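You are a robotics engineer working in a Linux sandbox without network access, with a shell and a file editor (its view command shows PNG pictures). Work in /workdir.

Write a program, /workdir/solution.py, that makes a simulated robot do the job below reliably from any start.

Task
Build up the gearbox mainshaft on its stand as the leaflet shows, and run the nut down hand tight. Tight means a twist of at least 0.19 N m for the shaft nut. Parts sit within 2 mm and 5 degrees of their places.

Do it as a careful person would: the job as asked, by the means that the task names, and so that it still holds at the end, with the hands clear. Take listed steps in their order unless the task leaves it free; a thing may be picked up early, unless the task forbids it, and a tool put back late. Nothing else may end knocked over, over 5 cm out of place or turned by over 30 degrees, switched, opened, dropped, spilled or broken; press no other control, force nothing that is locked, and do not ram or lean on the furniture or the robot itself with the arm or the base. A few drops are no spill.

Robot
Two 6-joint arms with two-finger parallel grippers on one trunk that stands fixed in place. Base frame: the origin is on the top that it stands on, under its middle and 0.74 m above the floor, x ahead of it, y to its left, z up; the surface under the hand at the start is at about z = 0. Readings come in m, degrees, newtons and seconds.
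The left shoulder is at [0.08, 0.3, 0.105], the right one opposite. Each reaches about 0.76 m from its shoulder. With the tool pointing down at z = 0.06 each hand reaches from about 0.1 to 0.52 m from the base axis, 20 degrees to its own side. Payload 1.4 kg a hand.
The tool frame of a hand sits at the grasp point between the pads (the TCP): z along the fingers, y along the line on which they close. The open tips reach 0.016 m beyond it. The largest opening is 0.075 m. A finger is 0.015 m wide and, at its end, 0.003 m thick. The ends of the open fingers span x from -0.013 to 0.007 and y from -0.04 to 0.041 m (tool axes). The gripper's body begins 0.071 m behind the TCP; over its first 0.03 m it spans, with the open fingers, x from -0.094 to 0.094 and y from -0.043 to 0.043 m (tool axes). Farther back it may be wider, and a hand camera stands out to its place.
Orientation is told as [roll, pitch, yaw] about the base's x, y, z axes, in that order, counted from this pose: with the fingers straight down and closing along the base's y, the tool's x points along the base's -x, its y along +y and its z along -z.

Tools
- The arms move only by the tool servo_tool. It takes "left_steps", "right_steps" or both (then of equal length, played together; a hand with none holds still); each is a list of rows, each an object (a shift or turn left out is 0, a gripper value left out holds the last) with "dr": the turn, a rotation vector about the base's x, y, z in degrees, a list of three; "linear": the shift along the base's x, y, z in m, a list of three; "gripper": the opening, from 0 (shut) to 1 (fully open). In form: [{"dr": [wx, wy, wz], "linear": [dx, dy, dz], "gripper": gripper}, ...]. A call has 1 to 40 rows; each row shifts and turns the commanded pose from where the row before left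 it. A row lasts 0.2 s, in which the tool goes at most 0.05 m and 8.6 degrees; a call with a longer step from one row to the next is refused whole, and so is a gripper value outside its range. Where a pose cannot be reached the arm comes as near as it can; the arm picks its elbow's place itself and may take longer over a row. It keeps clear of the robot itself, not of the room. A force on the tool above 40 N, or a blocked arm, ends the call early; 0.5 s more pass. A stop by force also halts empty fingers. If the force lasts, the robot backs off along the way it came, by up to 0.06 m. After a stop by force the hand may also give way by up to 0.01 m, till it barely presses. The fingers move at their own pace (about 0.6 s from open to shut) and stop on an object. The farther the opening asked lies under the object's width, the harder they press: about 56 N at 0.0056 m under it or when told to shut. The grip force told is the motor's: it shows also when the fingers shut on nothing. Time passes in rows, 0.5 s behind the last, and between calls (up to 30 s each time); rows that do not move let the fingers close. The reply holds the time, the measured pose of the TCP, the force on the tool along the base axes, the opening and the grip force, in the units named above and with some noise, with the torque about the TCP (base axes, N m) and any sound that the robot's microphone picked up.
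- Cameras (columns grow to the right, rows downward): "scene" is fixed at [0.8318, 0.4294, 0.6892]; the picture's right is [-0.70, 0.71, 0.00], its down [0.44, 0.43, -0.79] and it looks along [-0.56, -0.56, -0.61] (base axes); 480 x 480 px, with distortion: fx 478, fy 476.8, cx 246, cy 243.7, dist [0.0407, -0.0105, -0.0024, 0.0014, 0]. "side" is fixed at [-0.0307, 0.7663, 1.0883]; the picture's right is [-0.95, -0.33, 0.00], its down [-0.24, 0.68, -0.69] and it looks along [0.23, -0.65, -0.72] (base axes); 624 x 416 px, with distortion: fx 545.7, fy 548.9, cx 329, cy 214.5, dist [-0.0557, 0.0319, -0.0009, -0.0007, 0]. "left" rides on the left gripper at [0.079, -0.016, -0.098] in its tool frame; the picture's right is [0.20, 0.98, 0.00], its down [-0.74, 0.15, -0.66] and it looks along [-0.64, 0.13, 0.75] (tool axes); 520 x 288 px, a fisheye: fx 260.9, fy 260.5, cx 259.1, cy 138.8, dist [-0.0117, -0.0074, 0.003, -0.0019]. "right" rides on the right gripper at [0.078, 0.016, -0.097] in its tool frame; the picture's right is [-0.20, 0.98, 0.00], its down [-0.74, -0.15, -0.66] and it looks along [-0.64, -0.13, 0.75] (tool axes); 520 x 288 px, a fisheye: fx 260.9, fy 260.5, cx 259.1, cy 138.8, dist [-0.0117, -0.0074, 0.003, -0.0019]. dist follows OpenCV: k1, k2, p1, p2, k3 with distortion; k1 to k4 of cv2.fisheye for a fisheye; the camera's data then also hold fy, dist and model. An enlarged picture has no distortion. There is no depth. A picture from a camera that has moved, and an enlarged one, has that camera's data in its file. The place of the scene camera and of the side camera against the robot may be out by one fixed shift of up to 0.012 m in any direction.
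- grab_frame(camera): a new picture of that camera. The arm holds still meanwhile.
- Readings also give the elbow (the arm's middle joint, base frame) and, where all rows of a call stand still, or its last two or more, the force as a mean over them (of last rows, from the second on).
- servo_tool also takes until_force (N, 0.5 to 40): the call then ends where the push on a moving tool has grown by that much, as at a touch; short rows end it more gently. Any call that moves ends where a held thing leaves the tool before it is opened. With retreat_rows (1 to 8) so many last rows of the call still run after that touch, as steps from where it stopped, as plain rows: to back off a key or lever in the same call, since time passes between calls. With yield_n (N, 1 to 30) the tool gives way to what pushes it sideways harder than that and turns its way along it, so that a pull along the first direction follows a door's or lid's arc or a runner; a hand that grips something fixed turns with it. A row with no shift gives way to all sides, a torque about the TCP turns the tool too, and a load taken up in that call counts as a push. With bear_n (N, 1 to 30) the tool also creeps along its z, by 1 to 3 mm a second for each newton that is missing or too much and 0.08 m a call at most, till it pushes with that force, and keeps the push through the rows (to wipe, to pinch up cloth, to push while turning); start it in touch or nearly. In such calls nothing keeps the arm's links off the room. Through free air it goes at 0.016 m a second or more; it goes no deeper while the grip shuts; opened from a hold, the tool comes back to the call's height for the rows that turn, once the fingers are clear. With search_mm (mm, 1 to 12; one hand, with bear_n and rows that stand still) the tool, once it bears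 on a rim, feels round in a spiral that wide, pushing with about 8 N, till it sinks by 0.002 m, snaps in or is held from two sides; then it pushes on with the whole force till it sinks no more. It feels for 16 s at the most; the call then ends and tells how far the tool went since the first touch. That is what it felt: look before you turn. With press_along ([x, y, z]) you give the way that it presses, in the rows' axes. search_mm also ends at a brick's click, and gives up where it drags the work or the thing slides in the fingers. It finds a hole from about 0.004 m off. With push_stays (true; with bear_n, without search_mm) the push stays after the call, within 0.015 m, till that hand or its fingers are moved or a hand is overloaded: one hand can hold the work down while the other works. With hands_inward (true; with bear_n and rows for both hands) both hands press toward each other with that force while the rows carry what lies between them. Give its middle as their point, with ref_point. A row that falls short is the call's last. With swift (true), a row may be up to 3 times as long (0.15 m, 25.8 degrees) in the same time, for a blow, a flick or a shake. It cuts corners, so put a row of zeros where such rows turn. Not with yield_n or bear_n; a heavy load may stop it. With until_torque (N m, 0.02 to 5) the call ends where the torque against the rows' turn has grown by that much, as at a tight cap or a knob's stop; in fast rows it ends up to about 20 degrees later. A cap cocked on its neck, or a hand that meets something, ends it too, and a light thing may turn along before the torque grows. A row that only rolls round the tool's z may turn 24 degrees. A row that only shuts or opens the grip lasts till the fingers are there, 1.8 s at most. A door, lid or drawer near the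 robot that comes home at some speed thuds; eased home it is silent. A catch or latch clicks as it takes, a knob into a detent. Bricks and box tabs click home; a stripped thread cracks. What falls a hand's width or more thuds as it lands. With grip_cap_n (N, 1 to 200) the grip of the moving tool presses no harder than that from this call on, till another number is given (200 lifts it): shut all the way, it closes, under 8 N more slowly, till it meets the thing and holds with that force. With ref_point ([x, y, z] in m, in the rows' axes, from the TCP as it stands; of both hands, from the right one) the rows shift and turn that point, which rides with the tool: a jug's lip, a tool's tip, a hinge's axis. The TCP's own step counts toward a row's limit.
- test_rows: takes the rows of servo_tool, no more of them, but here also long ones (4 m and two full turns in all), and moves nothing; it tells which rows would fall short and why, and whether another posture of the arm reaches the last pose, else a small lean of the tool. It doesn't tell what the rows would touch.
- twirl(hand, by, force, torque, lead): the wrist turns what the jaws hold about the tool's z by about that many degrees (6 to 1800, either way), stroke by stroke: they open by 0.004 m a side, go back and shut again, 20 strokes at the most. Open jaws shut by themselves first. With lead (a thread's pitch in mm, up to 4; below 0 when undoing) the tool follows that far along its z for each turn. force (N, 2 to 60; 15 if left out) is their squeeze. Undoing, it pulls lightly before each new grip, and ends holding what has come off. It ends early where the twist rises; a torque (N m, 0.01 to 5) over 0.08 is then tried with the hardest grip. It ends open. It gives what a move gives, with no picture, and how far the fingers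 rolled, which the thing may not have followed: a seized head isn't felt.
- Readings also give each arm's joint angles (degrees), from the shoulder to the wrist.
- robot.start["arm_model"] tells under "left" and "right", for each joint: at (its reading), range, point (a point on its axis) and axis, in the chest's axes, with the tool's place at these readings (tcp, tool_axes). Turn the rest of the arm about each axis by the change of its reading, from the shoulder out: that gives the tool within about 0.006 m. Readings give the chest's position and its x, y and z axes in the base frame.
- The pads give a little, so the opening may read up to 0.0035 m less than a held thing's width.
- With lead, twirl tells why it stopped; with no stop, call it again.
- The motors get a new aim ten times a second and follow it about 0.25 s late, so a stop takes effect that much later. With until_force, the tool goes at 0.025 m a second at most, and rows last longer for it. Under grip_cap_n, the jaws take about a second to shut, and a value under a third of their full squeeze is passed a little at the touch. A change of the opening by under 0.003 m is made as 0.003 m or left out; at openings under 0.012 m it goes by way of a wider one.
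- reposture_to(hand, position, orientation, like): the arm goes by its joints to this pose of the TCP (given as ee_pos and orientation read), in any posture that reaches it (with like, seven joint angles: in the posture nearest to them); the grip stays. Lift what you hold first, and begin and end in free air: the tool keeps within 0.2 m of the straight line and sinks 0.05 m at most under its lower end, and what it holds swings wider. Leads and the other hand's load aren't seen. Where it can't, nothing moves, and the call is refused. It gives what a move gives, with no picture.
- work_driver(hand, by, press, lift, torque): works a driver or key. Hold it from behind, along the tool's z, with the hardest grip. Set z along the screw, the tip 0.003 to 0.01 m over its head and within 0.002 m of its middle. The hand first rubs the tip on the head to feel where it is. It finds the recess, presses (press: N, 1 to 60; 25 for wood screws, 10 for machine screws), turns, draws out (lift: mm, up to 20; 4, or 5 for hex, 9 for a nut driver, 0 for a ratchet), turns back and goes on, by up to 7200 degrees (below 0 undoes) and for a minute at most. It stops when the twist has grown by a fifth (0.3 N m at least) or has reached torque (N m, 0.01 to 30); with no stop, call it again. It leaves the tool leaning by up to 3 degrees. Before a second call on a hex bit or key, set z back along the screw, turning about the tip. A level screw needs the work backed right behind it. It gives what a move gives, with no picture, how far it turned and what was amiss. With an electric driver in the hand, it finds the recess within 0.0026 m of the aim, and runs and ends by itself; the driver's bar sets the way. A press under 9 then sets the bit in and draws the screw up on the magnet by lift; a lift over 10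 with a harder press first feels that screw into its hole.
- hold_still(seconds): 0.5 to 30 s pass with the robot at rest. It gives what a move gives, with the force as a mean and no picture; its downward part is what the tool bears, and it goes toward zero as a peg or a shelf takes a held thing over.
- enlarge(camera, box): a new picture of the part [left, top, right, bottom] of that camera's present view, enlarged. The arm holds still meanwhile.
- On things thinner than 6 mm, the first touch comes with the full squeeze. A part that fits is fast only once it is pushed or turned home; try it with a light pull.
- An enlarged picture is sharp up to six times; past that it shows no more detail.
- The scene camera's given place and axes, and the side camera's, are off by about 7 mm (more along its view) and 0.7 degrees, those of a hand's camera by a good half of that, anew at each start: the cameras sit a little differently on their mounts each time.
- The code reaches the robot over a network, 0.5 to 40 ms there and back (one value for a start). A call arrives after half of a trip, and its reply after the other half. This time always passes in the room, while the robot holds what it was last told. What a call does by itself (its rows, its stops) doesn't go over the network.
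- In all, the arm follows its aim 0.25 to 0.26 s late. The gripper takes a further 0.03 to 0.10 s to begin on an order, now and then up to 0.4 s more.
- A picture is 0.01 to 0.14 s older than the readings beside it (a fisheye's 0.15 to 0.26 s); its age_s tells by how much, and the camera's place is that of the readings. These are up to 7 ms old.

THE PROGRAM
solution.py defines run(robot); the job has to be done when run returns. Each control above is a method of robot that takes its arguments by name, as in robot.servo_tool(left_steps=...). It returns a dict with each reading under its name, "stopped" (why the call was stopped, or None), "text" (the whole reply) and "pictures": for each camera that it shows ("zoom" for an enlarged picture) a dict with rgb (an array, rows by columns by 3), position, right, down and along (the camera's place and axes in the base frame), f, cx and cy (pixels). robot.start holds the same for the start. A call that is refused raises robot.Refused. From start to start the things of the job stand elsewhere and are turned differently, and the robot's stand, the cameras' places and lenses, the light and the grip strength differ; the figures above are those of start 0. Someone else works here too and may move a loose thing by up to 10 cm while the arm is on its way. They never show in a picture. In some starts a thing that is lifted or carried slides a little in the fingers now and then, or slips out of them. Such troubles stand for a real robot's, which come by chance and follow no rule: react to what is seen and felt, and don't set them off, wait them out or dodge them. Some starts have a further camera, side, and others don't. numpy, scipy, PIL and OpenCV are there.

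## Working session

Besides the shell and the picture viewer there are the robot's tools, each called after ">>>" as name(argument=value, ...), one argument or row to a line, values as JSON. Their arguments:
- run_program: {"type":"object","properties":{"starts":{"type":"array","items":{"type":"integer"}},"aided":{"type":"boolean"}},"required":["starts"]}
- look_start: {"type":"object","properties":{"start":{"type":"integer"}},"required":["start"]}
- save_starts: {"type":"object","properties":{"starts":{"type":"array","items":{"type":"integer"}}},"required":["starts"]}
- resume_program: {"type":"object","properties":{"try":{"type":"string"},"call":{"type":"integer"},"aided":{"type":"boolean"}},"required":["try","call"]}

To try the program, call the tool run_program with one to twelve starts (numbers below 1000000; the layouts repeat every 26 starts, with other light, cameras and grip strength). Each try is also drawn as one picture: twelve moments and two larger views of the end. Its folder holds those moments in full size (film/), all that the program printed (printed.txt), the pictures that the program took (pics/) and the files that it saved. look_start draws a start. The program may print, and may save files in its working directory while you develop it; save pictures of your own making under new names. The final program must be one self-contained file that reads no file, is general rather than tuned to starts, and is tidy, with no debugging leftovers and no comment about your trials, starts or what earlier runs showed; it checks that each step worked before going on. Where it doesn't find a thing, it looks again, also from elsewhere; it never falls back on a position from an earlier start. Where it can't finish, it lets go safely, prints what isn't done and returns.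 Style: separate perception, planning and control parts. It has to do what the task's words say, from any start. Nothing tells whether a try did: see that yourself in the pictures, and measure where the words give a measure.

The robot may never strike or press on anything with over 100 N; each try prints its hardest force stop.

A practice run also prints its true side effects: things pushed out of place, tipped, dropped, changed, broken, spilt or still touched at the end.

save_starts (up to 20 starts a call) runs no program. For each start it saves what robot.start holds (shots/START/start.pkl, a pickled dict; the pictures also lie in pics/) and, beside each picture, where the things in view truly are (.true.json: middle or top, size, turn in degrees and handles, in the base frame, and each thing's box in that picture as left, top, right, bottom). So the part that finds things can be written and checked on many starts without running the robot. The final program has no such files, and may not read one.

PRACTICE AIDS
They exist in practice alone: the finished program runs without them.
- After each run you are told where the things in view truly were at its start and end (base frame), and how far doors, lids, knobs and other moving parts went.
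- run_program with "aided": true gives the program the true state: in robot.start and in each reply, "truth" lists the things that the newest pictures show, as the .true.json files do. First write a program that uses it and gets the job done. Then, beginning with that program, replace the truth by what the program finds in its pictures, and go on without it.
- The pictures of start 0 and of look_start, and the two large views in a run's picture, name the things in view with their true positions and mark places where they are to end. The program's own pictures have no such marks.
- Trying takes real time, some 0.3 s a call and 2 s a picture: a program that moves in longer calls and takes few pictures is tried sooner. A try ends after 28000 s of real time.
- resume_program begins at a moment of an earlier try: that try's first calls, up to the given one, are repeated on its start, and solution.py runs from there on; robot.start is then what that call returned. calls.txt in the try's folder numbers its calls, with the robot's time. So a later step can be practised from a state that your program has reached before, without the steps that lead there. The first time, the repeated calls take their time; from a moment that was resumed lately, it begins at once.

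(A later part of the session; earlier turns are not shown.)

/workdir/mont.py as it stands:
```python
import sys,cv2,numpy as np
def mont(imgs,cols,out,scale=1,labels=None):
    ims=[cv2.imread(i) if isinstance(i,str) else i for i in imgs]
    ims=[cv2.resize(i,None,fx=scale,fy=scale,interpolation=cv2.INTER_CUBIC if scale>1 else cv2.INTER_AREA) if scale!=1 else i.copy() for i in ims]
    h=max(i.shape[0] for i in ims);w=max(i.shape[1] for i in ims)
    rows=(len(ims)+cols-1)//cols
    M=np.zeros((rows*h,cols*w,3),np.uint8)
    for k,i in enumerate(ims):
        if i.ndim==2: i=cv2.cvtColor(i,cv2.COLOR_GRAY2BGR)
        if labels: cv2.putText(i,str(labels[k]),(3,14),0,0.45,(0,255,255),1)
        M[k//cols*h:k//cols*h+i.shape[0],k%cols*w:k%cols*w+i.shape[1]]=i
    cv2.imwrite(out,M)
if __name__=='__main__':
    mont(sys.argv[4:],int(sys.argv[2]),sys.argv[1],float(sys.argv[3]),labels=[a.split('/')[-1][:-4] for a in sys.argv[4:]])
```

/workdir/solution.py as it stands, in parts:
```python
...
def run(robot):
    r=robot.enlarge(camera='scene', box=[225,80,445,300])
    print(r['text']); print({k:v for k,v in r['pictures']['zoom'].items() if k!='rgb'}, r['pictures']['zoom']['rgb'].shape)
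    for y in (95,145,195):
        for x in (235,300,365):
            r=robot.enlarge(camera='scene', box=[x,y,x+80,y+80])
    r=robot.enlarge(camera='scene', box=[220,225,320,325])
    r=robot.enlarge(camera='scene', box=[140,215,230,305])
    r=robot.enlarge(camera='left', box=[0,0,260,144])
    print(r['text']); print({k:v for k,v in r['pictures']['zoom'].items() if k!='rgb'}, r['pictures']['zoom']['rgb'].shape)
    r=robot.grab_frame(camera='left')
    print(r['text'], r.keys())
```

View /workdir/v/a.png

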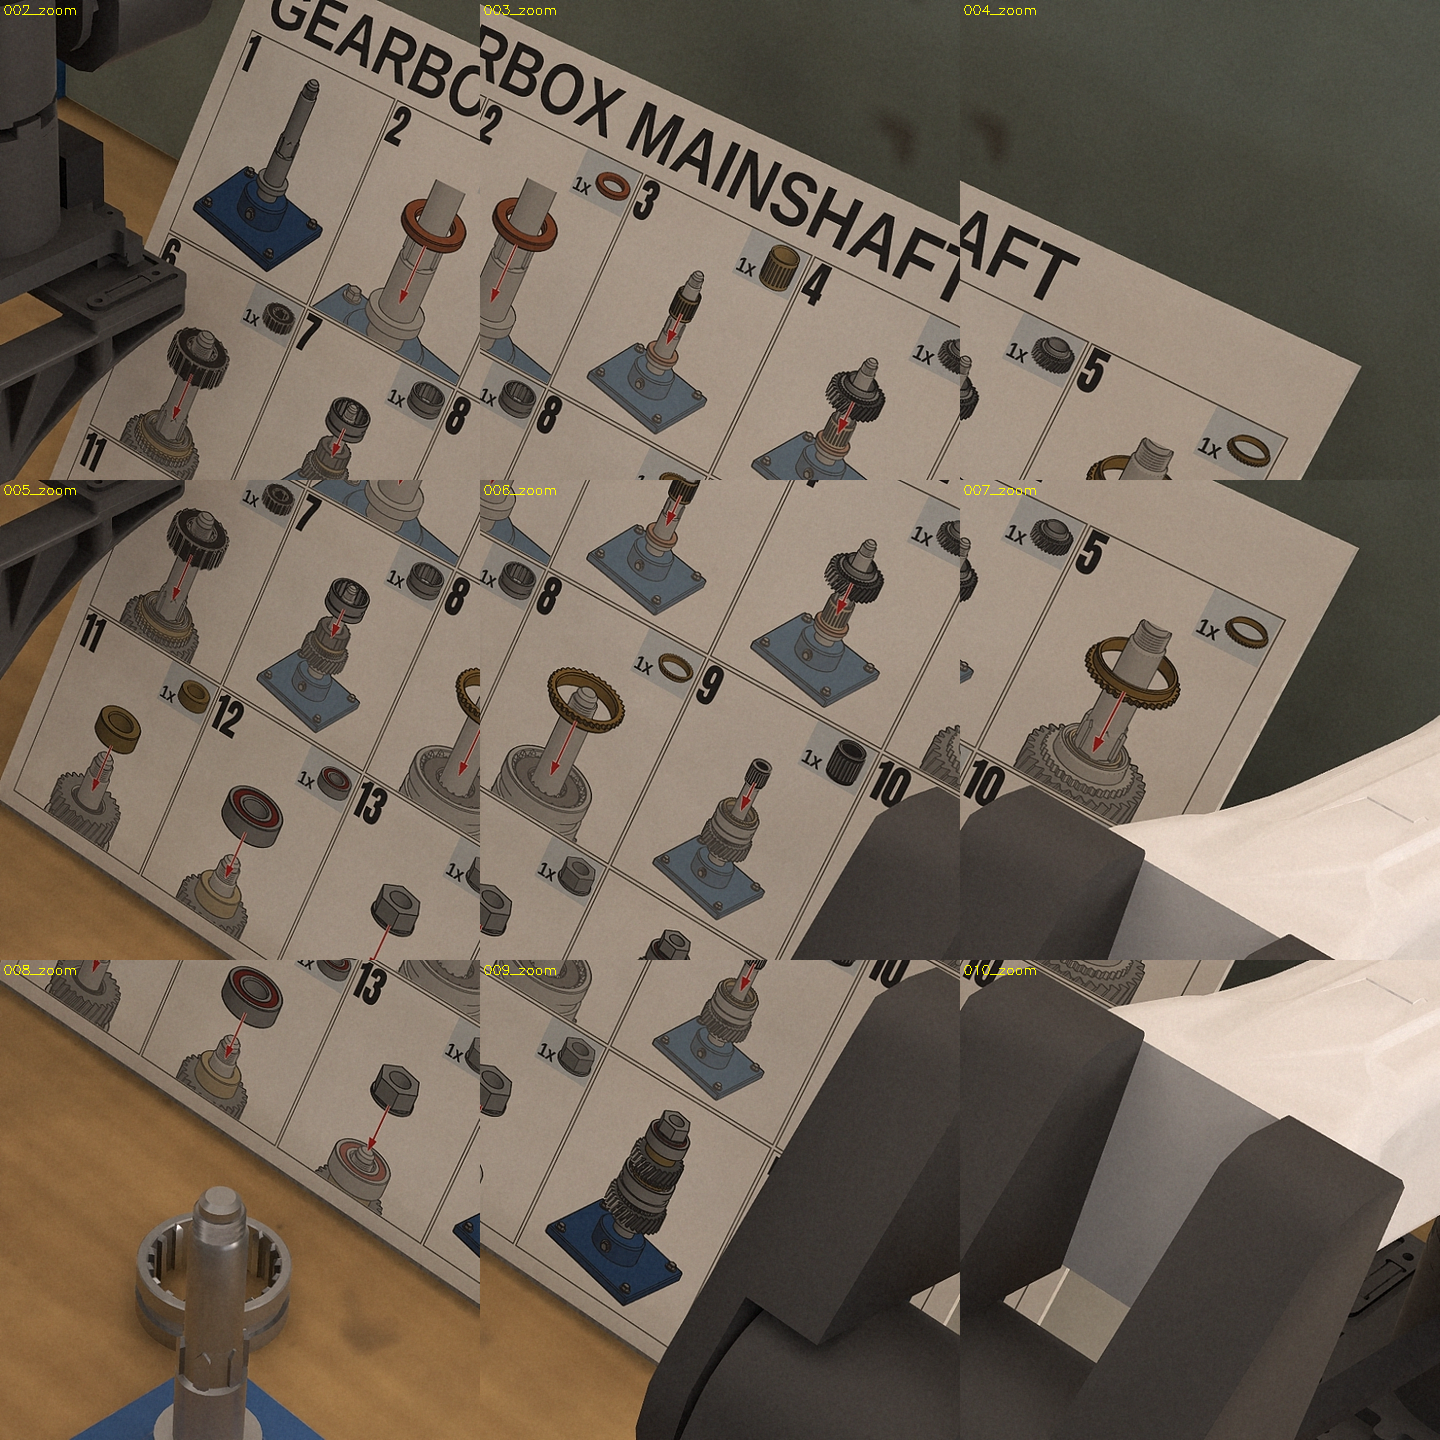

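```bash
cd /workdir; python3 mont.py v/a.png 3 1 runs/003_start1/pics/0{11,12,13}_*.png; cat runs/003_start1/pics/011_zoom.json;  cat runs/003_start1/pics/013_zoom.json; cat runs/003_start1/pics/000_left.json; cat runs/003_start1/pics/000_scene.json
```

```text
{"position": [-0.2167, -0.5339, 0.807], "right": [0.7643, -0.6449, 0.0], "down": [-0.4302, -0.5098, -0.745], "along": [0.4805, 0.5694, -0.6671], "f": 2425.9, "cx": 125.2, "cy": 89.6, "age_s": 0.111}{"position": [0.3214, 0.2777, 0.214], "right": [-0.208, 0.978, -0.0198], "down": [0.7341, 0.1695, 0.6575], "along": [0.6464, 0.1223, -0.7532], "f": 238.8, "cx": 512.1, "cy": 512.1, "age_s": 0.174}{"position": [0.3214, 0.2779, 0.2141], "right": [-0.2087, 0.9778, -0.0193], "down": [0.7343, 0.1697, 0.6573], "along": [0.646, 0.123, -0.7534], "f": 260.9, "cx": 259.1, "cy": 138.8, "fy": 260.5, "dist": [-0.0117, -0.0074, 0.003, -0.0019], "model": "fisheye", "age_s": 0.178}{"position": [-0.2167, -0.5339, 0.807], "right": [0.7643, -0.6449, 0.0], "down": [-0.4302, -0.5098, -0.745], "along": [0.4805, 0.5694, -0.6671], "f": 506.4, "cx": 246.0, "cy": 243.7, "fy": 505.2, "dist": [0.0407, -0.0105, -0.0024, 0.0014, 0], "model": "radial", "age_s": 0.104}
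```

View /workdir/v/a.png

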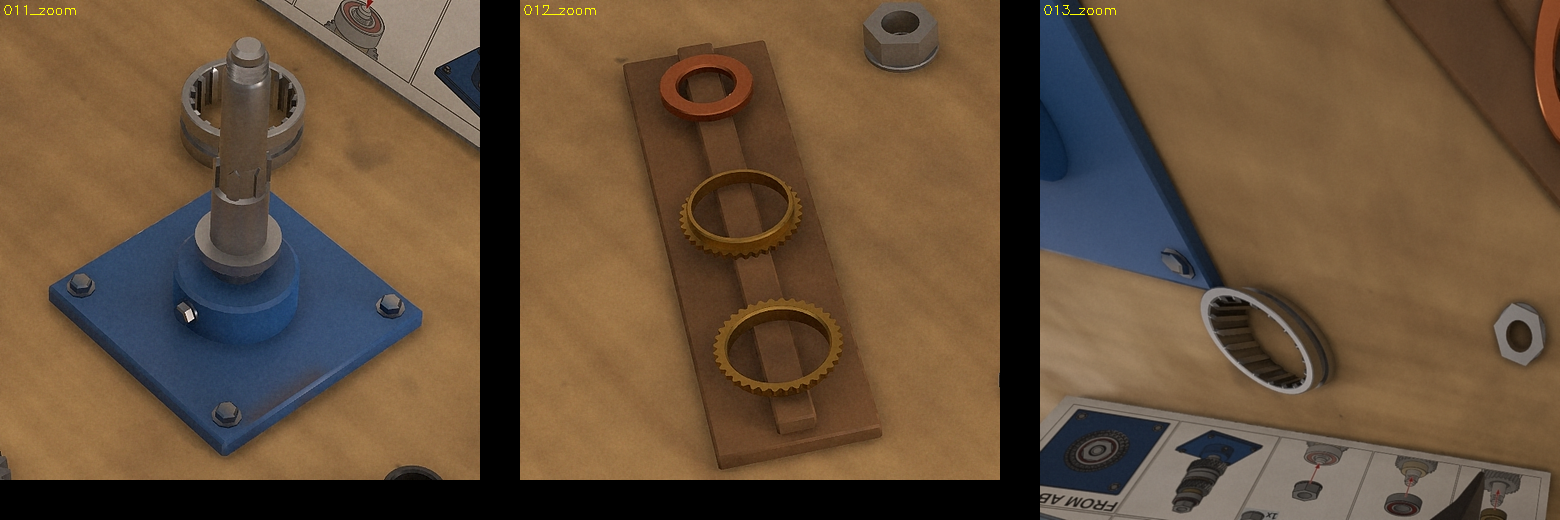

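```bash
cd /workdir; cat > common.py <<'E'
import json,pickle,numpy as np,cv2,glob
def truth(s):
    d={}
    for c in ['scene','side','left','right']:
        try: t=json.load(open(f'shots/{s}/pics/000_{c}.true.json'))
        except: continue
        for th in t['things']:
            n=th['name']
            if n=='synchro ring': n+=' up' if th['tilt']>90 else ' down'
            d[n]=th
    return d
def start(s): return pickle.load(open(f'shots/{s}/start.pkl','rb'))
def project(p,P):
    P=np.atleast_2d(np.asarray(P,float))
    R=np.array([p['right'],p['down'],p['along']],float)
    X=(P-np.asarray(p['position']))@R.T
    fy=p.get('fy',p['f'])
    m=p.get('model')
    if m=='fisheye':
        r=np.hypot(X[:,0],X[:,1]); th=np.arctan2(r,X[:,2]); k=p['dist']
        td=th*(1+k[0]*th**2+k[1]*th**4+k[2]*th**6+k[3]*th**8)
        x=X[:,0]/np.maximum(r,1e-12)*td; y=X[:,1]/np.maximum(r,1e-12)*td
    else:
        x=X[:,0]/X[:,2]; y=X[:,1]/X[:,2]
        if m=='radial':
            k=p['dist']; r2=x*x+y*y; g=1+k[0]*r2+k[1]*r2**2+k[4]*r2**3
            x,y=x*g+2*k[2]*x*y+k[3]*(r2+2*x*x), y*g+k[2]*(r2+2*y*y)+2*k[3]*x*y
    return np.c_[p['f']*x+p['cx'],fy*y+p['cy']]
def ortho(p,z=0,x0=-0.05,x1=0.65,y0=-0.7,y1=0.7,res=0.002):
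    xs=np.arange(x1,x0,-res); ys=np.arange(y1,y0,-res)
    X,Y=np.meshgrid(xs,ys,indexing='ij')
    uv=project(p,np.c_[X.ravel(),Y.ravel(),np.full(X.size,z)]).astype(np.float32).reshape(*X.shape,2)
    return cv2.remap(p['rgb'],uv[...,0],uv[...,1],cv2.INTER_LINEAR),X,Y
def loadpic(f):
    p=json.load(open(f[:-4]+'.json')); p['rgb']=cv2.imread(f)[...,::-1].copy(); return p
E
cat > t1.py <<'E'
from common import *
from mont import mont
ims=[]
allp={}
for s in range(26):
    T=truth(s); S=start(s)
    est=[]
    for c in ('scene','side'):
        if c not in S['pictures']: continue
        o,X,Y=ortho(S['pictures'][c],0.008,x0=0.1,x1=0.5,y0=-0.4,y1=0.4)
        o=o.astype(float); m=((o[...,2]>1.25*o[...,0])&(o[...,2]>40)&(o[...,2]>1.1*o[...,1])).astype(np.uint8)
        n,l,st,ce=cv2.connectedComponentsWithStats(m)
        if n>1:
            k=1+np.argmax(st[1:,4]); est.append((st[k,4],X[l==k].mean(),Y[l==k].mean()))
    e=max(est)
    print(s,'stand %.3f %.3f (%d)'%(e[1],e[2],e[0]),'leaflet',T['leaflet']['centre'][:2],T['leaflet']['yaw'],'board',T['parts board']['centre'][:2],T['parts board']['yaw'],list(S['pictures']),np.round(S['pictures']['scene']['position'],2), [T[k]['tilt'] for k in T if T[k]['tilt']])
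    im=np.full((300,560,3),255,np.uint8)
    f=lambda x,y:(int((0.7-y)*400),int((0.7-x)*400))
    cv2.rectangle(im,f(e[1]+.06,e[2]+.06),f(e[1]-.06,e[2]-.06),(255,0,0),1)
    for n,t in T.items():
        x,y,_=t['centre']; allp.setdefault(n,[]).append((x,y))
        if n in('leaflet','parts board'):
            a=np.radians(t['yaw']);u=np.array([np.cos(a),np.sin(a)]);v=np.array([-u[1],u[0]])
            pts=[f(*(np.array([x,y])+i*u*t['size'][0]/2+j*v*t['size'][1]/2)) for i,j in((1,1),(1,-1),(-1,-1),(-1,1))]
            cv2.polylines(im,[np.array(pts)],True,(0,100,0))
        else:
            cv2.circle(im,f(x,y),int(t['size'][0]*200),(0,0,200),1)
            cv2.putText(im,''.join(w[0] for w in n.split()),f(x,y+.01),0,0.3,(0,0,0))
    for y in(.3,-.3): cv2.circle(im,f(.06,y),14,(0,0,0),-1)
    cv2.putText(im,str(s),(5,20),0,0.6,(0,0,0)); cv2.rectangle(im,(0,0),(559,299),(0,0,0))
    ims.append(im)
mont(ims[:15],3,'v/a.png'); mont(ims[15:],3,'v/b.png')
for n,p in allp.items():
    p=np.array(p); print(n,p.min(0),p.max(0))
for s in range(26,30):
    print([ (truth(s)[k]['centre'],truth(s-26)[k]['centre']) for k in ('spacer','shaft nut')])
E
python3 t1.py
```

```text
0 stand 0.316 -0.210 (3102) leaflet [0.61, -0.203] -100.0 board [0.24, 0.007] -89.0 ['scene', 'right', 'left', 'side'] [0.83 0.43 0.69] [180, 180]
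1 stand 0.298 0.001 (3010) leaflet [0.552, 0.095] -88.0 board [0.209, 0.195] -114.0 ['scene', 'right', 'left', 'side'] [-0.22 -0.53  0.81] [180, 180]
2 stand 0.288 -0.195 (3146) leaflet [0.608, -0.147] -81.0 board [0.112, -0.016] -97.0 ['scene', 'right', 'left', 'side'] [-0.33  0.7   1.03] [180, 180]
3 stand 0.297 -0.098 (3038) leaflet [0.594, -0.071] -93.0 board [0.188, 0.11] -58.0 ['scene', 'right', 'left', 'side'] [-0.08  0.61  0.83] [180, 180]
4 stand 0.313 -0.113 (3023) leaflet [0.586, -0.021] -90.0 board [0.228, 0.126] -103.0 ['scene', 'right', 'left', 'side'] [-0.35  0.89  1.39] [180, 180]
5 stand 0.311 -0.201 (3250) leaflet [0.607, -0.19] -93.0 board [0.115, -0.005] -93.0 ['scene', 'right', 'left', 'side'] [-0.64 -1.04  1.45] [180, 180]
6 stand 0.299 -0.081 (2929) leaflet [0.6, -0.027] -94.0 board [0.226, 0.166] -114.0 ['scene', 'right', 'left', 'side'] [0.75 0.28 0.97] [180, 180]
7 stand 0.311 -0.088 (2841) leaflet [0.575, -0.059] -91.0 board [0.192, 0.053] -119.0 ['scene', 'right', 'left', 'side'] [-0.19  0.35  0.96] [180, 180]
8 stand 0.304 -0.086 (2881) leaflet [0.618, -0.104] -100.0 board [0.289, 0.13] -69.0 ['scene', 'right', 'left', 'side'] [0.64 0.36 0.99] [180, 180]
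9 stand 0.313 -0.093 (2979) leaflet [0.592, -0.199] -104.0 board [0.165, 0.114] -117.0 ['scene', 'right', 'left', 'side'] [ 0.78 -0.05  0.89] [180, 180]
10 stand 0.300 -0.056 (3002) leaflet [0.572, -0.069] -86.0 board [0.171, 0.119] -85.0 ['scene', 'right', 'left', 'side'] [-0.28  0.49  0.88] [180, 180]
11 stand 0.298 -0.099 (2876) leaflet [0.622, -0.034] -76.0 board [0.23, 0.174] -86.0 ['scene', 'right', 'left', 'side'] [ 0.98 -0.98  1.45] [180, 180]
12 stand 0.306 -0.203 (2816) leaflet [0.617, -0.184] -99.0 board [0.149, 0.003] -104.0 ['scene', 'right', 'left', 'side'] [-0.4  -0.56  0.76] [180, 180]
13 stand 0.318 -0.206 (3151) leaflet [0.618, -0.188] -79.0 board [0.158, 0.002] -86.0 ['scene', 'right', 'left', 'side'] [ 0.02 -0.81  0.86] [180, 180]
14 stand 0.292 -0.095 (3122) leaflet [0.606, -0.049] -86.0 board [0.288, 0.148] -65.0 ['scene', 'right', 'left', 'side'] [0.91 0.1  0.78] [180, 180]
15 stand 0.359 0.135 (3378) leaflet [0.562, -0.085] -129.0 board [0.437, 0.387] -166.0 ['scene', 'right', 'left', 'side'] [-0.28 -0.29  0.76] [180, 180]
16 stand 0.299 -0.099 (2898) leaflet [0.604, -0.141] -84.0 board [0.158, 0.124] -89.0 ['scene', 'right', 'left', 'side'] [-0.14  0.33  0.95] [180, 180]Traceback (most recent call last):
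  File "/workdir/t1.py", line 16, in <module>
    print(s,'stand %.3f %.3f (%d)'%(e[1],e[2],e[0]),'leaflet',T['leaflet']['centre'][:2],T['leaflet']['yaw'],'board',T['parts board']['centre'][:2],T['parts board']['yaw'],list(S['pictures']),np.round(S['pictures']['scene']['position'],2), [T[k]['tilt'] for k in T if T[k]['tilt']])
                                                              ~^^^^^^^^^^^
KeyError: 'leaflet'
```

View /workdir/v/a.png

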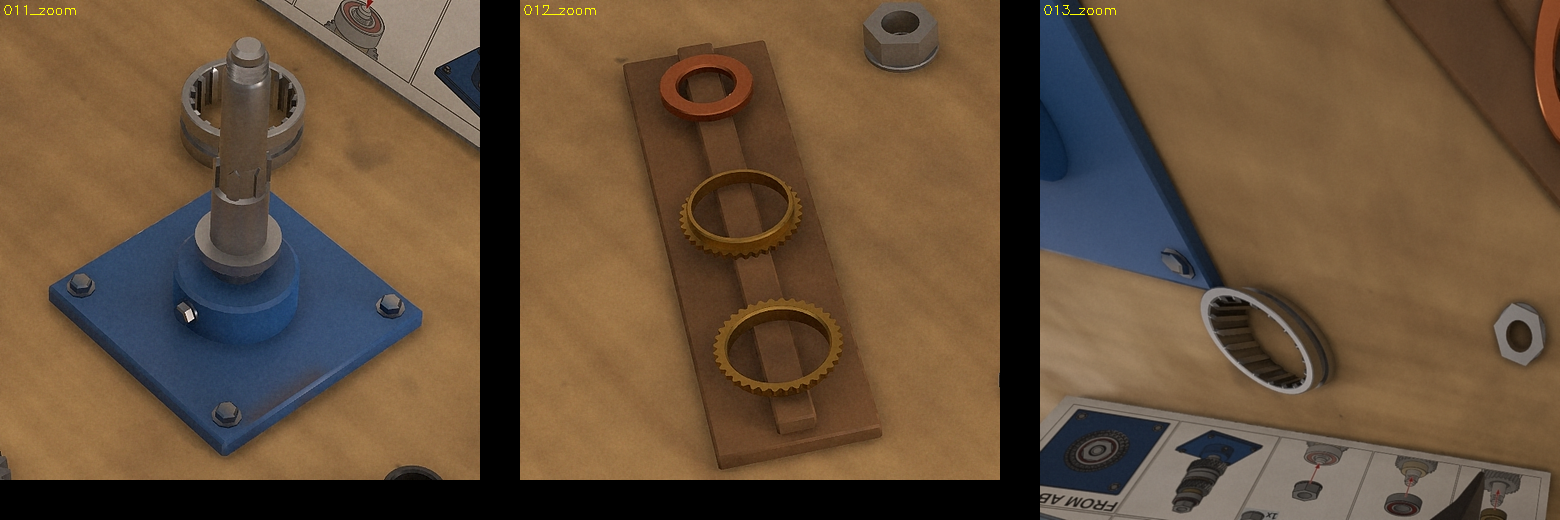

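```bash
cd /workdir; sed -i "s/T=truth(s); S=start(s)/T=truth(s); T.setdefault('leaflet',dict(centre=[0,0,0],yaw=0,tilt=0,size=[0,0,0])); S=start(s)/" t1.py; python3 t1.py | tail -n +18
```

```text
17 stand 0.296 -0.207 (3047) leaflet [0, 0] 0 board [0.239, 0.078] -93.0 ['scene', 'right', 'left', 'side'] [-0.19  0.28  0.92] [180, 180]
18 stand 0.318 -0.151 (3283) leaflet [0.613, -0.068] -80.0 board [0.142, 0.009] -79.0 ['scene', 'right', 'left', 'side'] [-0.45  0.35  0.73] [180, 180]
19 stand 0.310 0.103 (2878) leaflet [0.524, 0.136] -90.0 board [0.237, 0.341] -87.0 ['scene', 'right', 'left', 'side'] [-0.06  0.57  0.98] [180, 180]
20 stand 0.304 -0.101 (3095) leaflet [0.627, -0.07] -99.0 board [0.254, 0.12] -59.0 ['scene', 'right', 'left', 'side'] [-0.08  0.36  0.96] [180, 180]
21 stand 0.300 -0.094 (3137) leaflet [0.605, -0.056] -92.0 board [0.235, 0.135] -90.0 ['scene', 'right', 'left', 'side'] [0.81 0.27 0.79] [180, 180]
22 stand 0.251 -0.100 (3094) leaflet [0.542, -0.007] -87.0 board [0.214, 0.102] -88.0 ['scene', 'right', 'left', 'side'] [-0.17  0.37  0.87] [180, 180]
23 stand 0.246 0.031 (99) leaflet [0.592, 0.105] -78.0 board [0.236, 0.251] -91.0 ['scene', 'right', 'left', 'side'] [-0.02 -1.07  1.44] [180, 180]
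24 stand 0.294 -0.148 (3141) leaflet [0.615, -0.209] -87.0 board [0.232, 0.072] -94.0 ['scene', 'right', 'left', 'side'] [-0.05  0.61  0.72] [180, 180]
25 stand 0.301 -0.187 (2965) leaflet [0.612, -0.216] -81.0 board [0.238, 0.052] -97.0 ['scene', 'right', 'left', 'side'] [0.49 0.37 0.95] [180, 180]
thrust washer [0.119 0.068] [0.519 0.426]
large needle bearing [ 0.097 -0.564] [0.44 0.08]
large gear [ 0.056 -0.317] [0.659 0.35 ]
synchro ring down [ 0.112 -0.016] [0.437 0.387]
synchro hub [ 0.125 -0.499] [0.468 0.215]
selector sleeve [ 0.053 -0.208] [0.538 0.261]
synchro ring up [ 0.101 -0.101] [0.354 0.366]
small needle bearing [ 0.08  -0.546] [0.45  0.278]
small gear [ 0.13  -0.481] [0.437 0.042]
spacer [ 0.066 -0.545] [ 0.483 -0.046]
ball bearing [ 0.08  -0.605] [ 0.508 -0.036]
shaft nut [ 0.049 -0.065] [0.562 0.495]
leaflet [ 0.    -0.216] [0.627 0.136]
parts board [ 0.112 -0.016] [0.437 0.387]
[([0.258, -0.319, 0.006], [0.258, -0.319, 0.006]), ([0.121, 0.077, 0.008], [0.121, 0.077, 0.008])]
[([0.466, -0.265, 0.006], [0.466, -0.265, 0.006]), ([0.34, 0.256, 0.008], [0.34, 0.256, 0.008])]
[([0.129, -0.231, 0.006], [0.129, -0.231, 0.006]), ([0.221, 0.158, 0.008], [0.221, 0.158, 0.008])]
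[([0.324, -0.287, 0.006], [0.324, -0.287, 0.006]), ([0.364, 0.216, 0.008], [0.364, 0.216, 0.008])]
```

View /workdir/v/a.png

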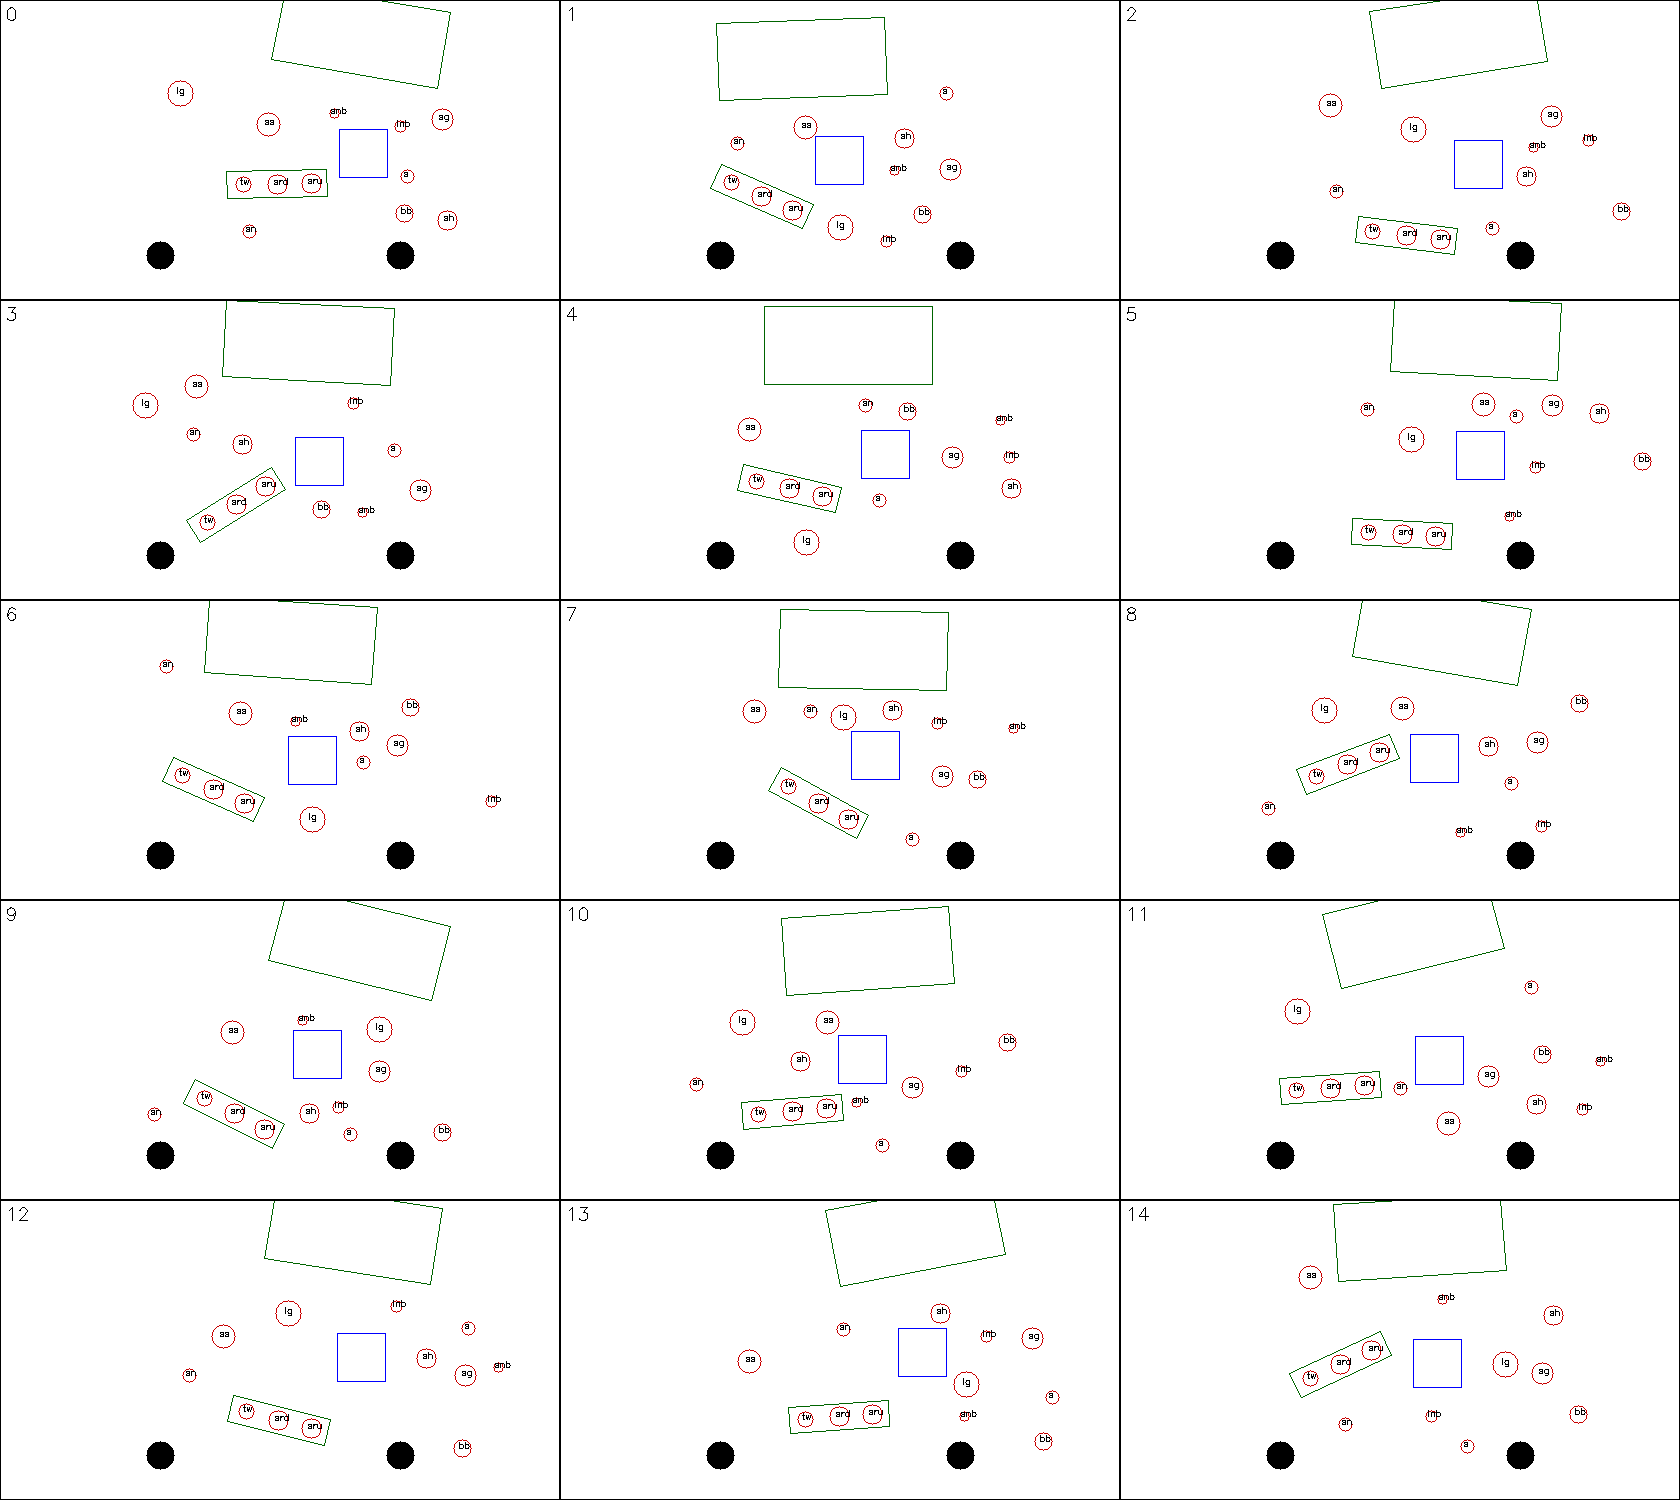

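View /workdir/v/b.png

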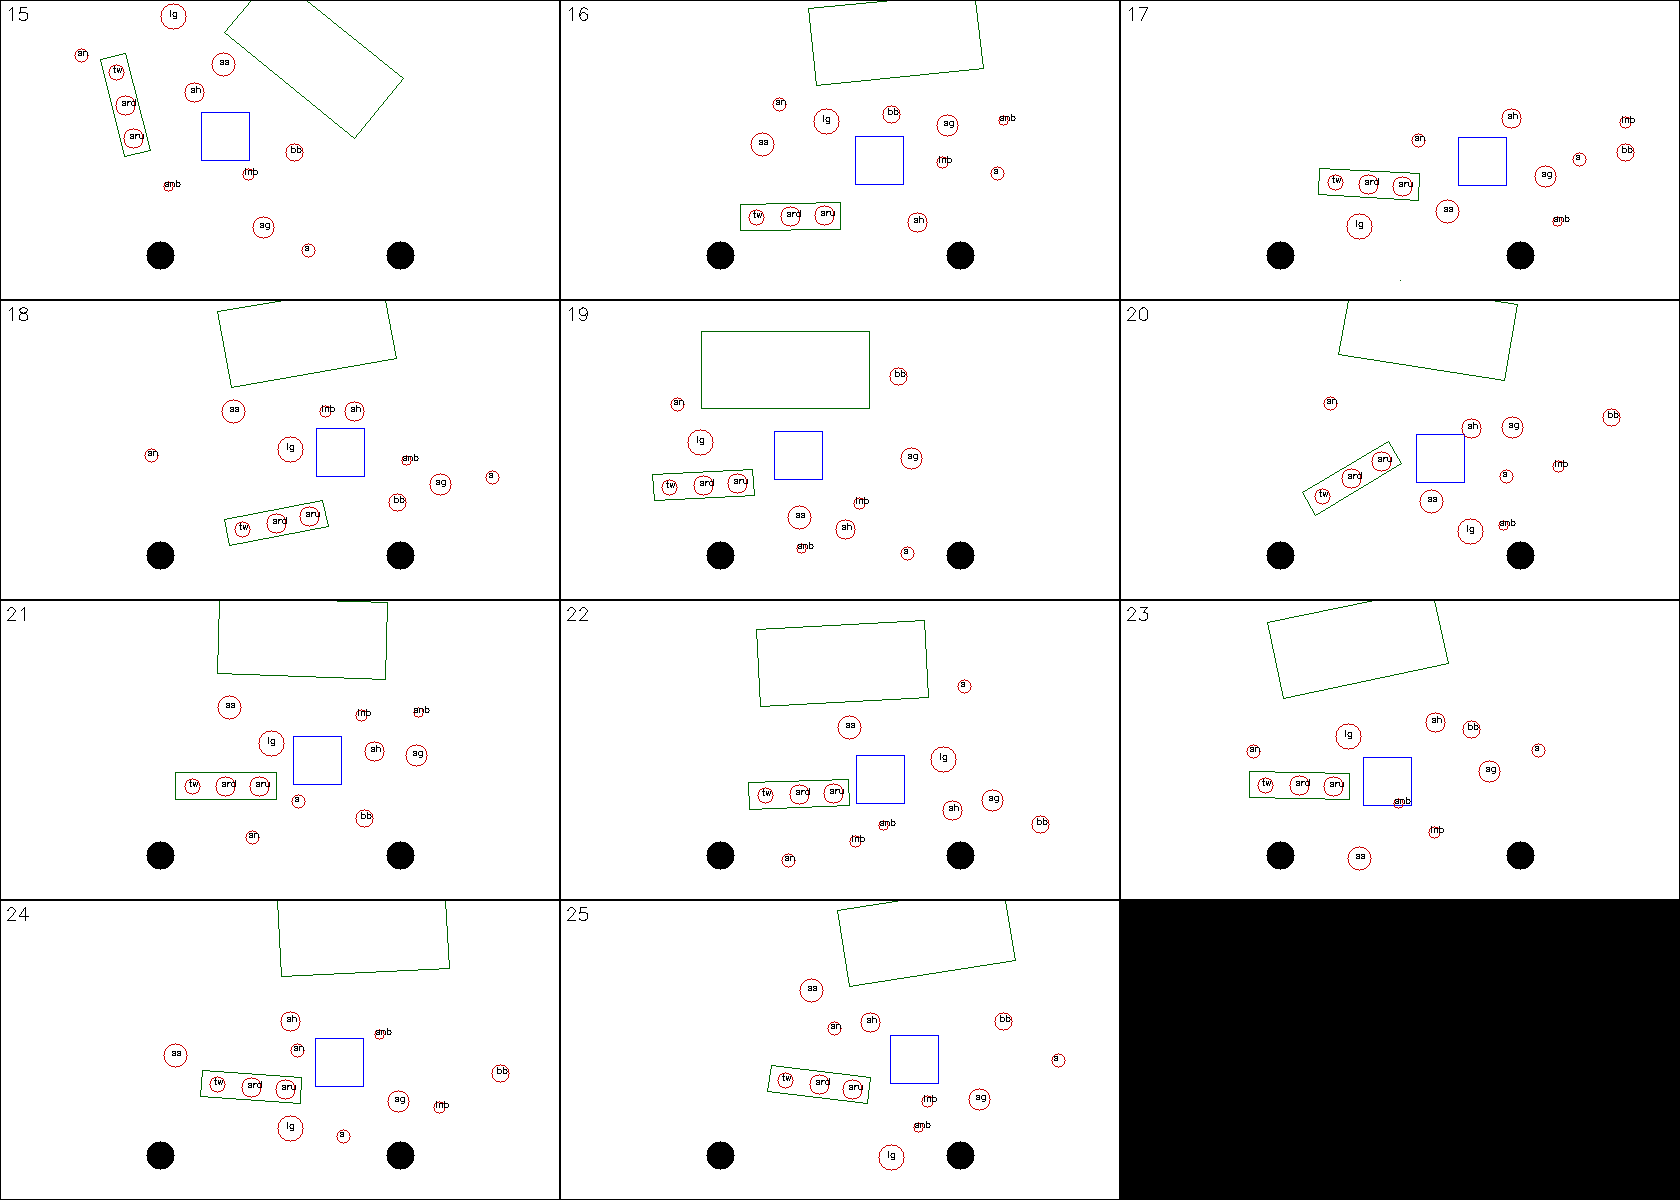

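```bash
cd /workdir; cat > kin.py <<'E'
from common import *
from scipy.spatial.transform import Rotation as Rot
def zero_model(m):
    pts=np.array(m['point'],float); ax=np.array(m['axis'],float); at=np.array(m['at'])
    tcp=np.array(m['tcp']); R=np.array(m['tool_axes']).T
    for j in range(6,-1,-1):
        if j==2: continue
        a=ax[j]/np.linalg.norm(ax[j]); Q=Rot.from_rotvec(-np.radians(at[j])*a).as_matrix()
        for k in range(j+1,7):
            pts[k]=pts[j]+Q@(pts[k]-pts[j]); ax[k]=Q@ax[k]
        tcp=pts[j]+Q@(tcp-pts[j]); R=Q@R
    return pts,ax,tcp,R
if __name__=='__main__':
    np.set_printoptions(precision=4,suppress=True)
    for s in (0,1,15):
        S=start(s)
        print(S['chest position'],S['left_ee_pos'],S['right_ee_pos'])
        for h in ('left','right'):
            pts,ax,tcp,R=zero_model(S['arm_model'][h])
            if s==0 or h=='left': print(np.c_[pts,ax],tcp,'\n',R)
E
python3 kin.py
```

```text
[0.0001, 0.0002, 0.1051] [0.4002, 0.2919, 0.1156] [0.4006, -0.2934, 0.1222]
[[ 0.06    0.3    -0.0409  0.      0.     -1.    ]
 [ 0.08    0.3     0.      0.      1.      0.    ]
 [ 0.08    0.3     0.      0.      0.      0.    ]
 [ 0.08    0.3     0.264   0.      1.      0.    ]
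 [ 0.02    0.3     0.5089  0.      1.      0.    ]
 [-0.0195  0.3     0.583  -1.      0.      0.0002]
 [ 0.0199  0.2648  0.583   0.0001  1.      0.    ]] [0.064  0.1338 0.583 ] 
 [[ 1.      0.0001 -0.0001]
 [-0.     -0.0001 -1.    ]
 [-0.0001  1.     -0.    ]]
[[ 0.06   -0.3    -0.0409  0.      0.      1.    ]
 [ 0.08   -0.3     0.     -0.      1.      0.    ]
 [ 0.08   -0.3     0.      0.      0.      0.    ]
 [ 0.0799 -0.2999  0.264  -0.      1.      0.    ]
 [ 0.0199 -0.3     0.509  -0.      1.      0.    ]
 [-0.0197 -0.3001  0.583   1.      0.      0.0002]
 [ 0.0198 -0.2648  0.583  -0.      1.     -0.    ]] [ 0.0638 -0.1337  0.583 ] 
 [[ 1.      0.0002 -0.    ]
 [ 0.     -0.      1.    ]
 [ 0.0001 -1.     -0.    ]]
[-0.0001, 0.0001, 0.1051] [0.3997, 0.2927, 0.116] [0.3996, -0.2926, 0.1234]
[[ 0.06    0.3    -0.0409  0.      0.     -1.    ]
 [ 0.08    0.3     0.     -0.      1.      0.    ]
 [ 0.08    0.3     0.      0.      0.      0.    ]
 [ 0.08    0.3     0.2641 -0.      1.      0.    ]
 [ 0.02    0.3     0.509  -0.      1.      0.    ]
 [-0.0196  0.3     0.583  -1.     -0.     -0.0001]
 [ 0.0199  0.2647  0.583  -0.0001  1.      0.0001]] [0.0639 0.1336 0.583 ] 
 [[ 1.     -0.0001  0.0001]
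 [ 0.0001 -0.0001 -1.    ]
 [ 0.0001  1.     -0.0001]]
[0.0, -0.0, 0.1049] [0.3987, 0.2922, 0.1182] [0.3075, -0.293, 0.1244]
[[ 0.06    0.3    -0.0409  0.      0.     -1.    ]
 [ 0.08    0.3    -0.      0.      1.      0.    ]
 [ 0.08    0.3    -0.      0.      0.      0.    ]
 [ 0.0799  0.3     0.264   0.      1.     -0.    ]
 [ 0.0199  0.3     0.5091  0.      1.      0.    ]
 [-0.0196  0.3     0.5831 -1.      0.     -0.0002]
 [ 0.0199  0.2648  0.5831  0.      1.     -0.0001]] [0.0639 0.1338 0.5831] 
 [[ 1.     -0.0002 -0.    ]
 [-0.      0.0001 -1.    ]
 [ 0.0002  1.      0.0001]]
```

```bash
cd /workdir; cat >> kin.py <<'E'

LIM=np.radians([[-148,173],[-88,118],[2,175],[-88,88],[2,178],[-118,118]])
def rx(a): c,s=np.cos(a),np.sin(a); return np.array([[1,0,0],[0,c,-s],[0,s,c]])
def ry(a): c,s=np.cos(a),np.sin(a); return np.array([[c,0,s],[0,1,0],[-s,0,c]])
def rz(a): c,s=np.cos(a),np.sin(a); return np.array([[c,-s,0],[s,c,0],[0,0,1]])
DOWN=np.diag([-1.,1,-1])
def ik(p,R,side):
    # right arm geometry, mirrored for the left
    M=np.diag([1,-1.,1])
    if side=='left': p=M@p; R=M@R@M
    w=p-R@np.array([0.044,0,0.1311+0.0352])   # meeting point of the last two axes
    d=w-np.array([0.06,-0.3,0.105])
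    q1=np.arctan2(d[1],d[0]); r=np.hypot(d[0],d[1])-0.02
    R0=np.array([[1,0,0],[0,0,1],[0,-1,0.]])
    Q=rz(-q1)@R@R0.T   # = ry(a) rx(q5) ry(q6)
    q5=np.arccos(np.clip(Q[1,1],-1,1)); a=np.arctan2(Q[0,1],Q[2,1]); q6=np.arctan2(Q[1,0],-Q[1,2])
    x=r-0.074*np.sin(a); z=d[2]-0.074*np.cos(a)
    L1=0.264; L2=np.hypot(0.06,0.245); off=np.arctan2(0.06,0.245)
    c=(x*x+z*z-L1*L1-L2*L2)/(2*L1*L2)
    if abs(c)>1: return None
    e=np.arccos(c); q2=np.arctan2(x,z)-np.arctan2(L2*np.sin(e),L1+L2*np.cos(e)); q3=e+off
    q4=(a-q2-q3+np.pi)%(2*np.pi)-np.pi
    return np.array([q1,q2,q3,q4,q5,q6])
def margin(q): return -99 if q is None else np.degrees(min((q-LIM[:,0]).min(),(LIM[:,1]-q).min()))
def ori(o): return Rot.from_euler('xyz',o,degrees=True).as_matrix()@DOWN
E
cat > t2.py <<'E'
from kin import *
np.set_printoptions(precision=2,suppress=True,linewidth=200)
S=start(0)
for h in('left','right'):
    print(np.degrees(ik(np.array(S[h+'_ee_pos']),ori(S[h+'_orientation']),h)),S[h+'_joint angles'])
for pitch in (0,-10,-20,-30,-45,15,30):
    print('pitch',pitch,'(neg = fingers point outward)')
    for z in (0.01,0.06,0.12,0.18,0.22,0.26,0.3):
        print('  z %.2f'%z,' '.join('%4d'%margin(ik(np.array([0.06+r,-0.3,z]),ori([0,pitch,0]),'right')) for r in np.arange(0.08,0.7,0.03)))
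print('        ',' '.join('%4d'%(r*100+.5) for r in np.arange(0.08,0.7,0.03)))
E
python3 t2.py
```

```text
[ 0.58 24.84 76.3  78.53 88.71  1.18] [0.5, 24.8, 0.0, 76.4, 78.5, 88.7, 1.2]
[ 0.54 25.56 73.85 80.78 89.1   1.04] [0.5, 25.5, 0.0, 73.8, 80.8, 89.1, 1.0]
pitch 0 (neg = fingers point outward)
  z 0.01   21   26   31   37   39   39   38   36   33   30   26   21   14    0  -99  -99  -99  -99  -99  -99  -99
  z 0.06   17   21   24   26   27   27   26   25   23   20   16   10    2  -99  -99  -99  -99  -99  -99  -99  -99
  z 0.12    3    7   10   12   13   13   13   12    9    6    2   -5  -99  -99  -99  -99  -99  -99  -99  -99  -99
  z 0.18   -8   -5   -2   -1    0    0    0   -2   -4   -9  -19  -99  -99  -99  -99  -99  -99  -99  -99  -99  -99
  z 0.22  -16  -13  -11  -10   -9   -9  -10  -12  -17  -29  -99  -99  -99  -99  -99  -99  -99  -99  -99  -99  -99
  z 0.26  -24  -22  -20  -19  -19  -20  -22  -27  -99  -99  -99  -99  -99  -99  -99  -99  -99  -99  -99  -99  -99
  z 0.30  -34  -32  -31  -31  -32  -35  -99  -99  -99  -99  -99  -99  -99  -99  -99  -99  -99  -99  -99  -99  -99
pitch -10 (neg = fingers point outward)
  z 0.01   17   20   24   29   35   41   47   47   46   44   41   37   32   26   17  -99  -99  -99  -99  -99  -99
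  z 0.06   18   24   28   32   34   36   36   36   35   33   30   27   22   15  -99  -99  -99  -99  -99  -99  -99
  z 0.12    6   11   15   18   20   22   22   22   21   20   17   13    7  -99  -99  -99  -99  -99  -99  -99  -99
  z 0.18   -4    0    2    5    7    8    9    8    7    5    1   -5  -99  -99  -99  -99  -99  -99  -99  -99  -99
  z 0.22  -12   -8   -5   -3   -1    0    0   -1   -2   -6  -13  -99  -99  -99  -99  -99  -99  -99  -99  -99  -99
  z 0.26  -19  -16  -14  -12  -11  -10  -11  -12  -16  -99  -99  -99  -99  -99  -99  -99  -99  -99  -99  -99  -99
  z 0.30  -28  -26  -24  -22  -22  -22  -25  -99  -99  -99  -99  -99  -99  -99  -99  -99  -99  -99  -99  -99  -99
pitch -20 (neg = fingers point outward)
  z 0.01   14   15   18   22   27   32   38   44   51   57   55   53   49   45   40   32  -99  -99  -99  -99  -99
  z 0.06   18   25   29   32   36   41   46   47   47   46   44   42   39   35   29   19  -99  -99  -99  -99  -99
  z 0.12    8   14   19   24   27   30   32   33   33   33   31   29   26   21   11  -99  -99  -99  -99  -99  -99
  z 0.18    0    4    8   12   15   17   18   19   19   19   17   14    9  -99  -99  -99  -99  -99  -99  -99  -99
  z 0.22   -7   -3    0    3    6    8    9   10   10    8    6    1  -99  -99  -99  -99  -99  -99  -99  -99  -99
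  z 0.26  -14  -10   -7   -4   -2    0    0    0    0   -3   -9  -99  -99  -99  -99  -99  -99  -99  -99  -99  -99
  z 0.30  -22  -19  -16  -13  -12  -11  -11  -12  -16  -99  -99  -99  -99  -99  -99  -99  -99  -99  -99  -99  -99
pitch -30 (neg = fingers point outward)
  z 0.01    8   11   12   15   18   23   28   34   40   47   54   62   66   63   59   54   48   34  -99  -99  -99
  z 0.06   15   23   24   26   29   32   37   42   48   54   59   58   55   53   49   44   37  -99  -99  -99  -99
  z 0.12   10   17   24   30   35   39   42   44   45   46   45   44   42   39   35   29  -99  -99  -99  -99  -99
  z 0.18    3    8   14   18   22   26   28   30   31   32   32   30   28   24   18  -99  -99  -99  -99  -99  -99
  z 0.22   -2    2    7   11   14   17   20   21   22   22   22   20   17   11  -99  -99  -99  -99  -99  -99  -99
  z 0.26   -8   -4    0    3    6    9   11   12   13   12   11    8    0  -99  -99  -99  -99  -99  -99  -99  -99
  z 0.30  -15  -11   -8   -4   -2    0    1    2    1    0   -4  -99  -99  -99  -99  -99  -99  -99  -99  -99  -99
pitch -45 (neg = fingers point outward)
  z 0.01  -61   -8    5    4    6    9   14   19   25   31   37   44   52   60   68   78   78   71   58   38  -99
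  z 0.06  -61    2   12   16   17   19   23   27   32   38   44   51   58   66   74   73   69   64   50   18  -99
  z 0.12  -61   13   20   28   31   33   36   39   44   49   54   61   67   66   64   61   57   51   30  -99  -99
  z 0.18  -61   15   22   28   34   39   44   47   50   52   53   54   53   52   50   47   42   26  -99  -99  -99
  z 0.22  -62   11   17   22   27   32   36   39   41   43   44   44   44   42   40   36   27  -99  -99  -99  -99
  z 0.26  -69    6   11   16   20   24   28   30   33   34   35   35   34   32   28   17  -99  -99  -99  -99  -99
  z 0.30  -76    0    4    9   13   16   19   22   23   24   25   24   22   17  -99  -99  -99  -99  -99  -99  -99
pitch 15 (neg = fingers point outward)
  z 0.01   28   29   29   29   27   25   22   19   15   10    3   -8  -99  -99  -99  -99  -99  -99  -99  -99  -99
  z 0.06   14   16   17   17   16   14   12    9    5    0   -7  -99  -99  -99  -99  -99  -99  -99  -99  -99  -99
  z 0.12    0    1    2    3    2    1    0   -3   -7  -14  -99  -99  -99  -99  -99  -99  -99  -99  -99  -99  -99
  z 0.18  -13  -11  -10  -10  -10  -12  -14  -18  -25  -99  -99  -99  -99  -99  -99  -99  -99  -99  -99  -99  -99
  z 0.22  -22  -20  -19  -19  -20  -22  -25  -31  -99  -99  -99  -99  -99  -99  -99  -99  -99  -99  -99  -99  -99
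  z 0.26  -31  -29  -29  -29  -31  -34  -41  -99  -99  -99  -99  -99  -99  -99  -99  -99  -99  -99  -99  -99  -99
  z 0.30  -40  -40  -40  -42  -45  -99  -99  -99  -99  -99  -99  -99  -99  -99  -99  -99  -99  -99  -99  -99  -99
pitch 30 (neg = fingers point outward)
  z 0.01   24   23   20   18   15   11    7    2   -3  -12  -99  -99  -99  -99  -99  -99  -99  -99  -99  -99  -99
  z 0.06   10   10    9    7    5    2   -1   -6  -13  -24  -99  -99  -99  -99  -99  -99  -99  -99  -99  -99  -99
  z 0.12   -4   -3   -4   -5   -7  -10  -14  -19  -27  -99  -99  -99  -99  -99  -99  -99  -99  -99  -99  -99  -99
  z 0.18  -18  -17  -17  -18  -20  -23  -28  -35  -99  -99  -99  -99  -99  -99  -99  -99  -99  -99  -99  -99  -99
  z 0.22  -27  -26  -27  -28  -30  -34  -40  -99  -99  -99  -99  -99  -99  -99  -99  -99  -99  -99  -99  -99  -99
  z 0.26  -36  -36  -36  -38  -41  -47  -99  -99  -99  -99  -99  -99  -99  -99  -99  -99  -99  -99  -99  -99  -99
  z 0.30  -45  -46  -47  -50  -57  -99  -99  -99  -99  -99  -99  -99  -99  -99  -99  -99  -99  -99  -99  -99  -99
            8   11   14   17   20   23   26   29   32   35   38   41   44   47   50   53   56   59   62   65   68
```

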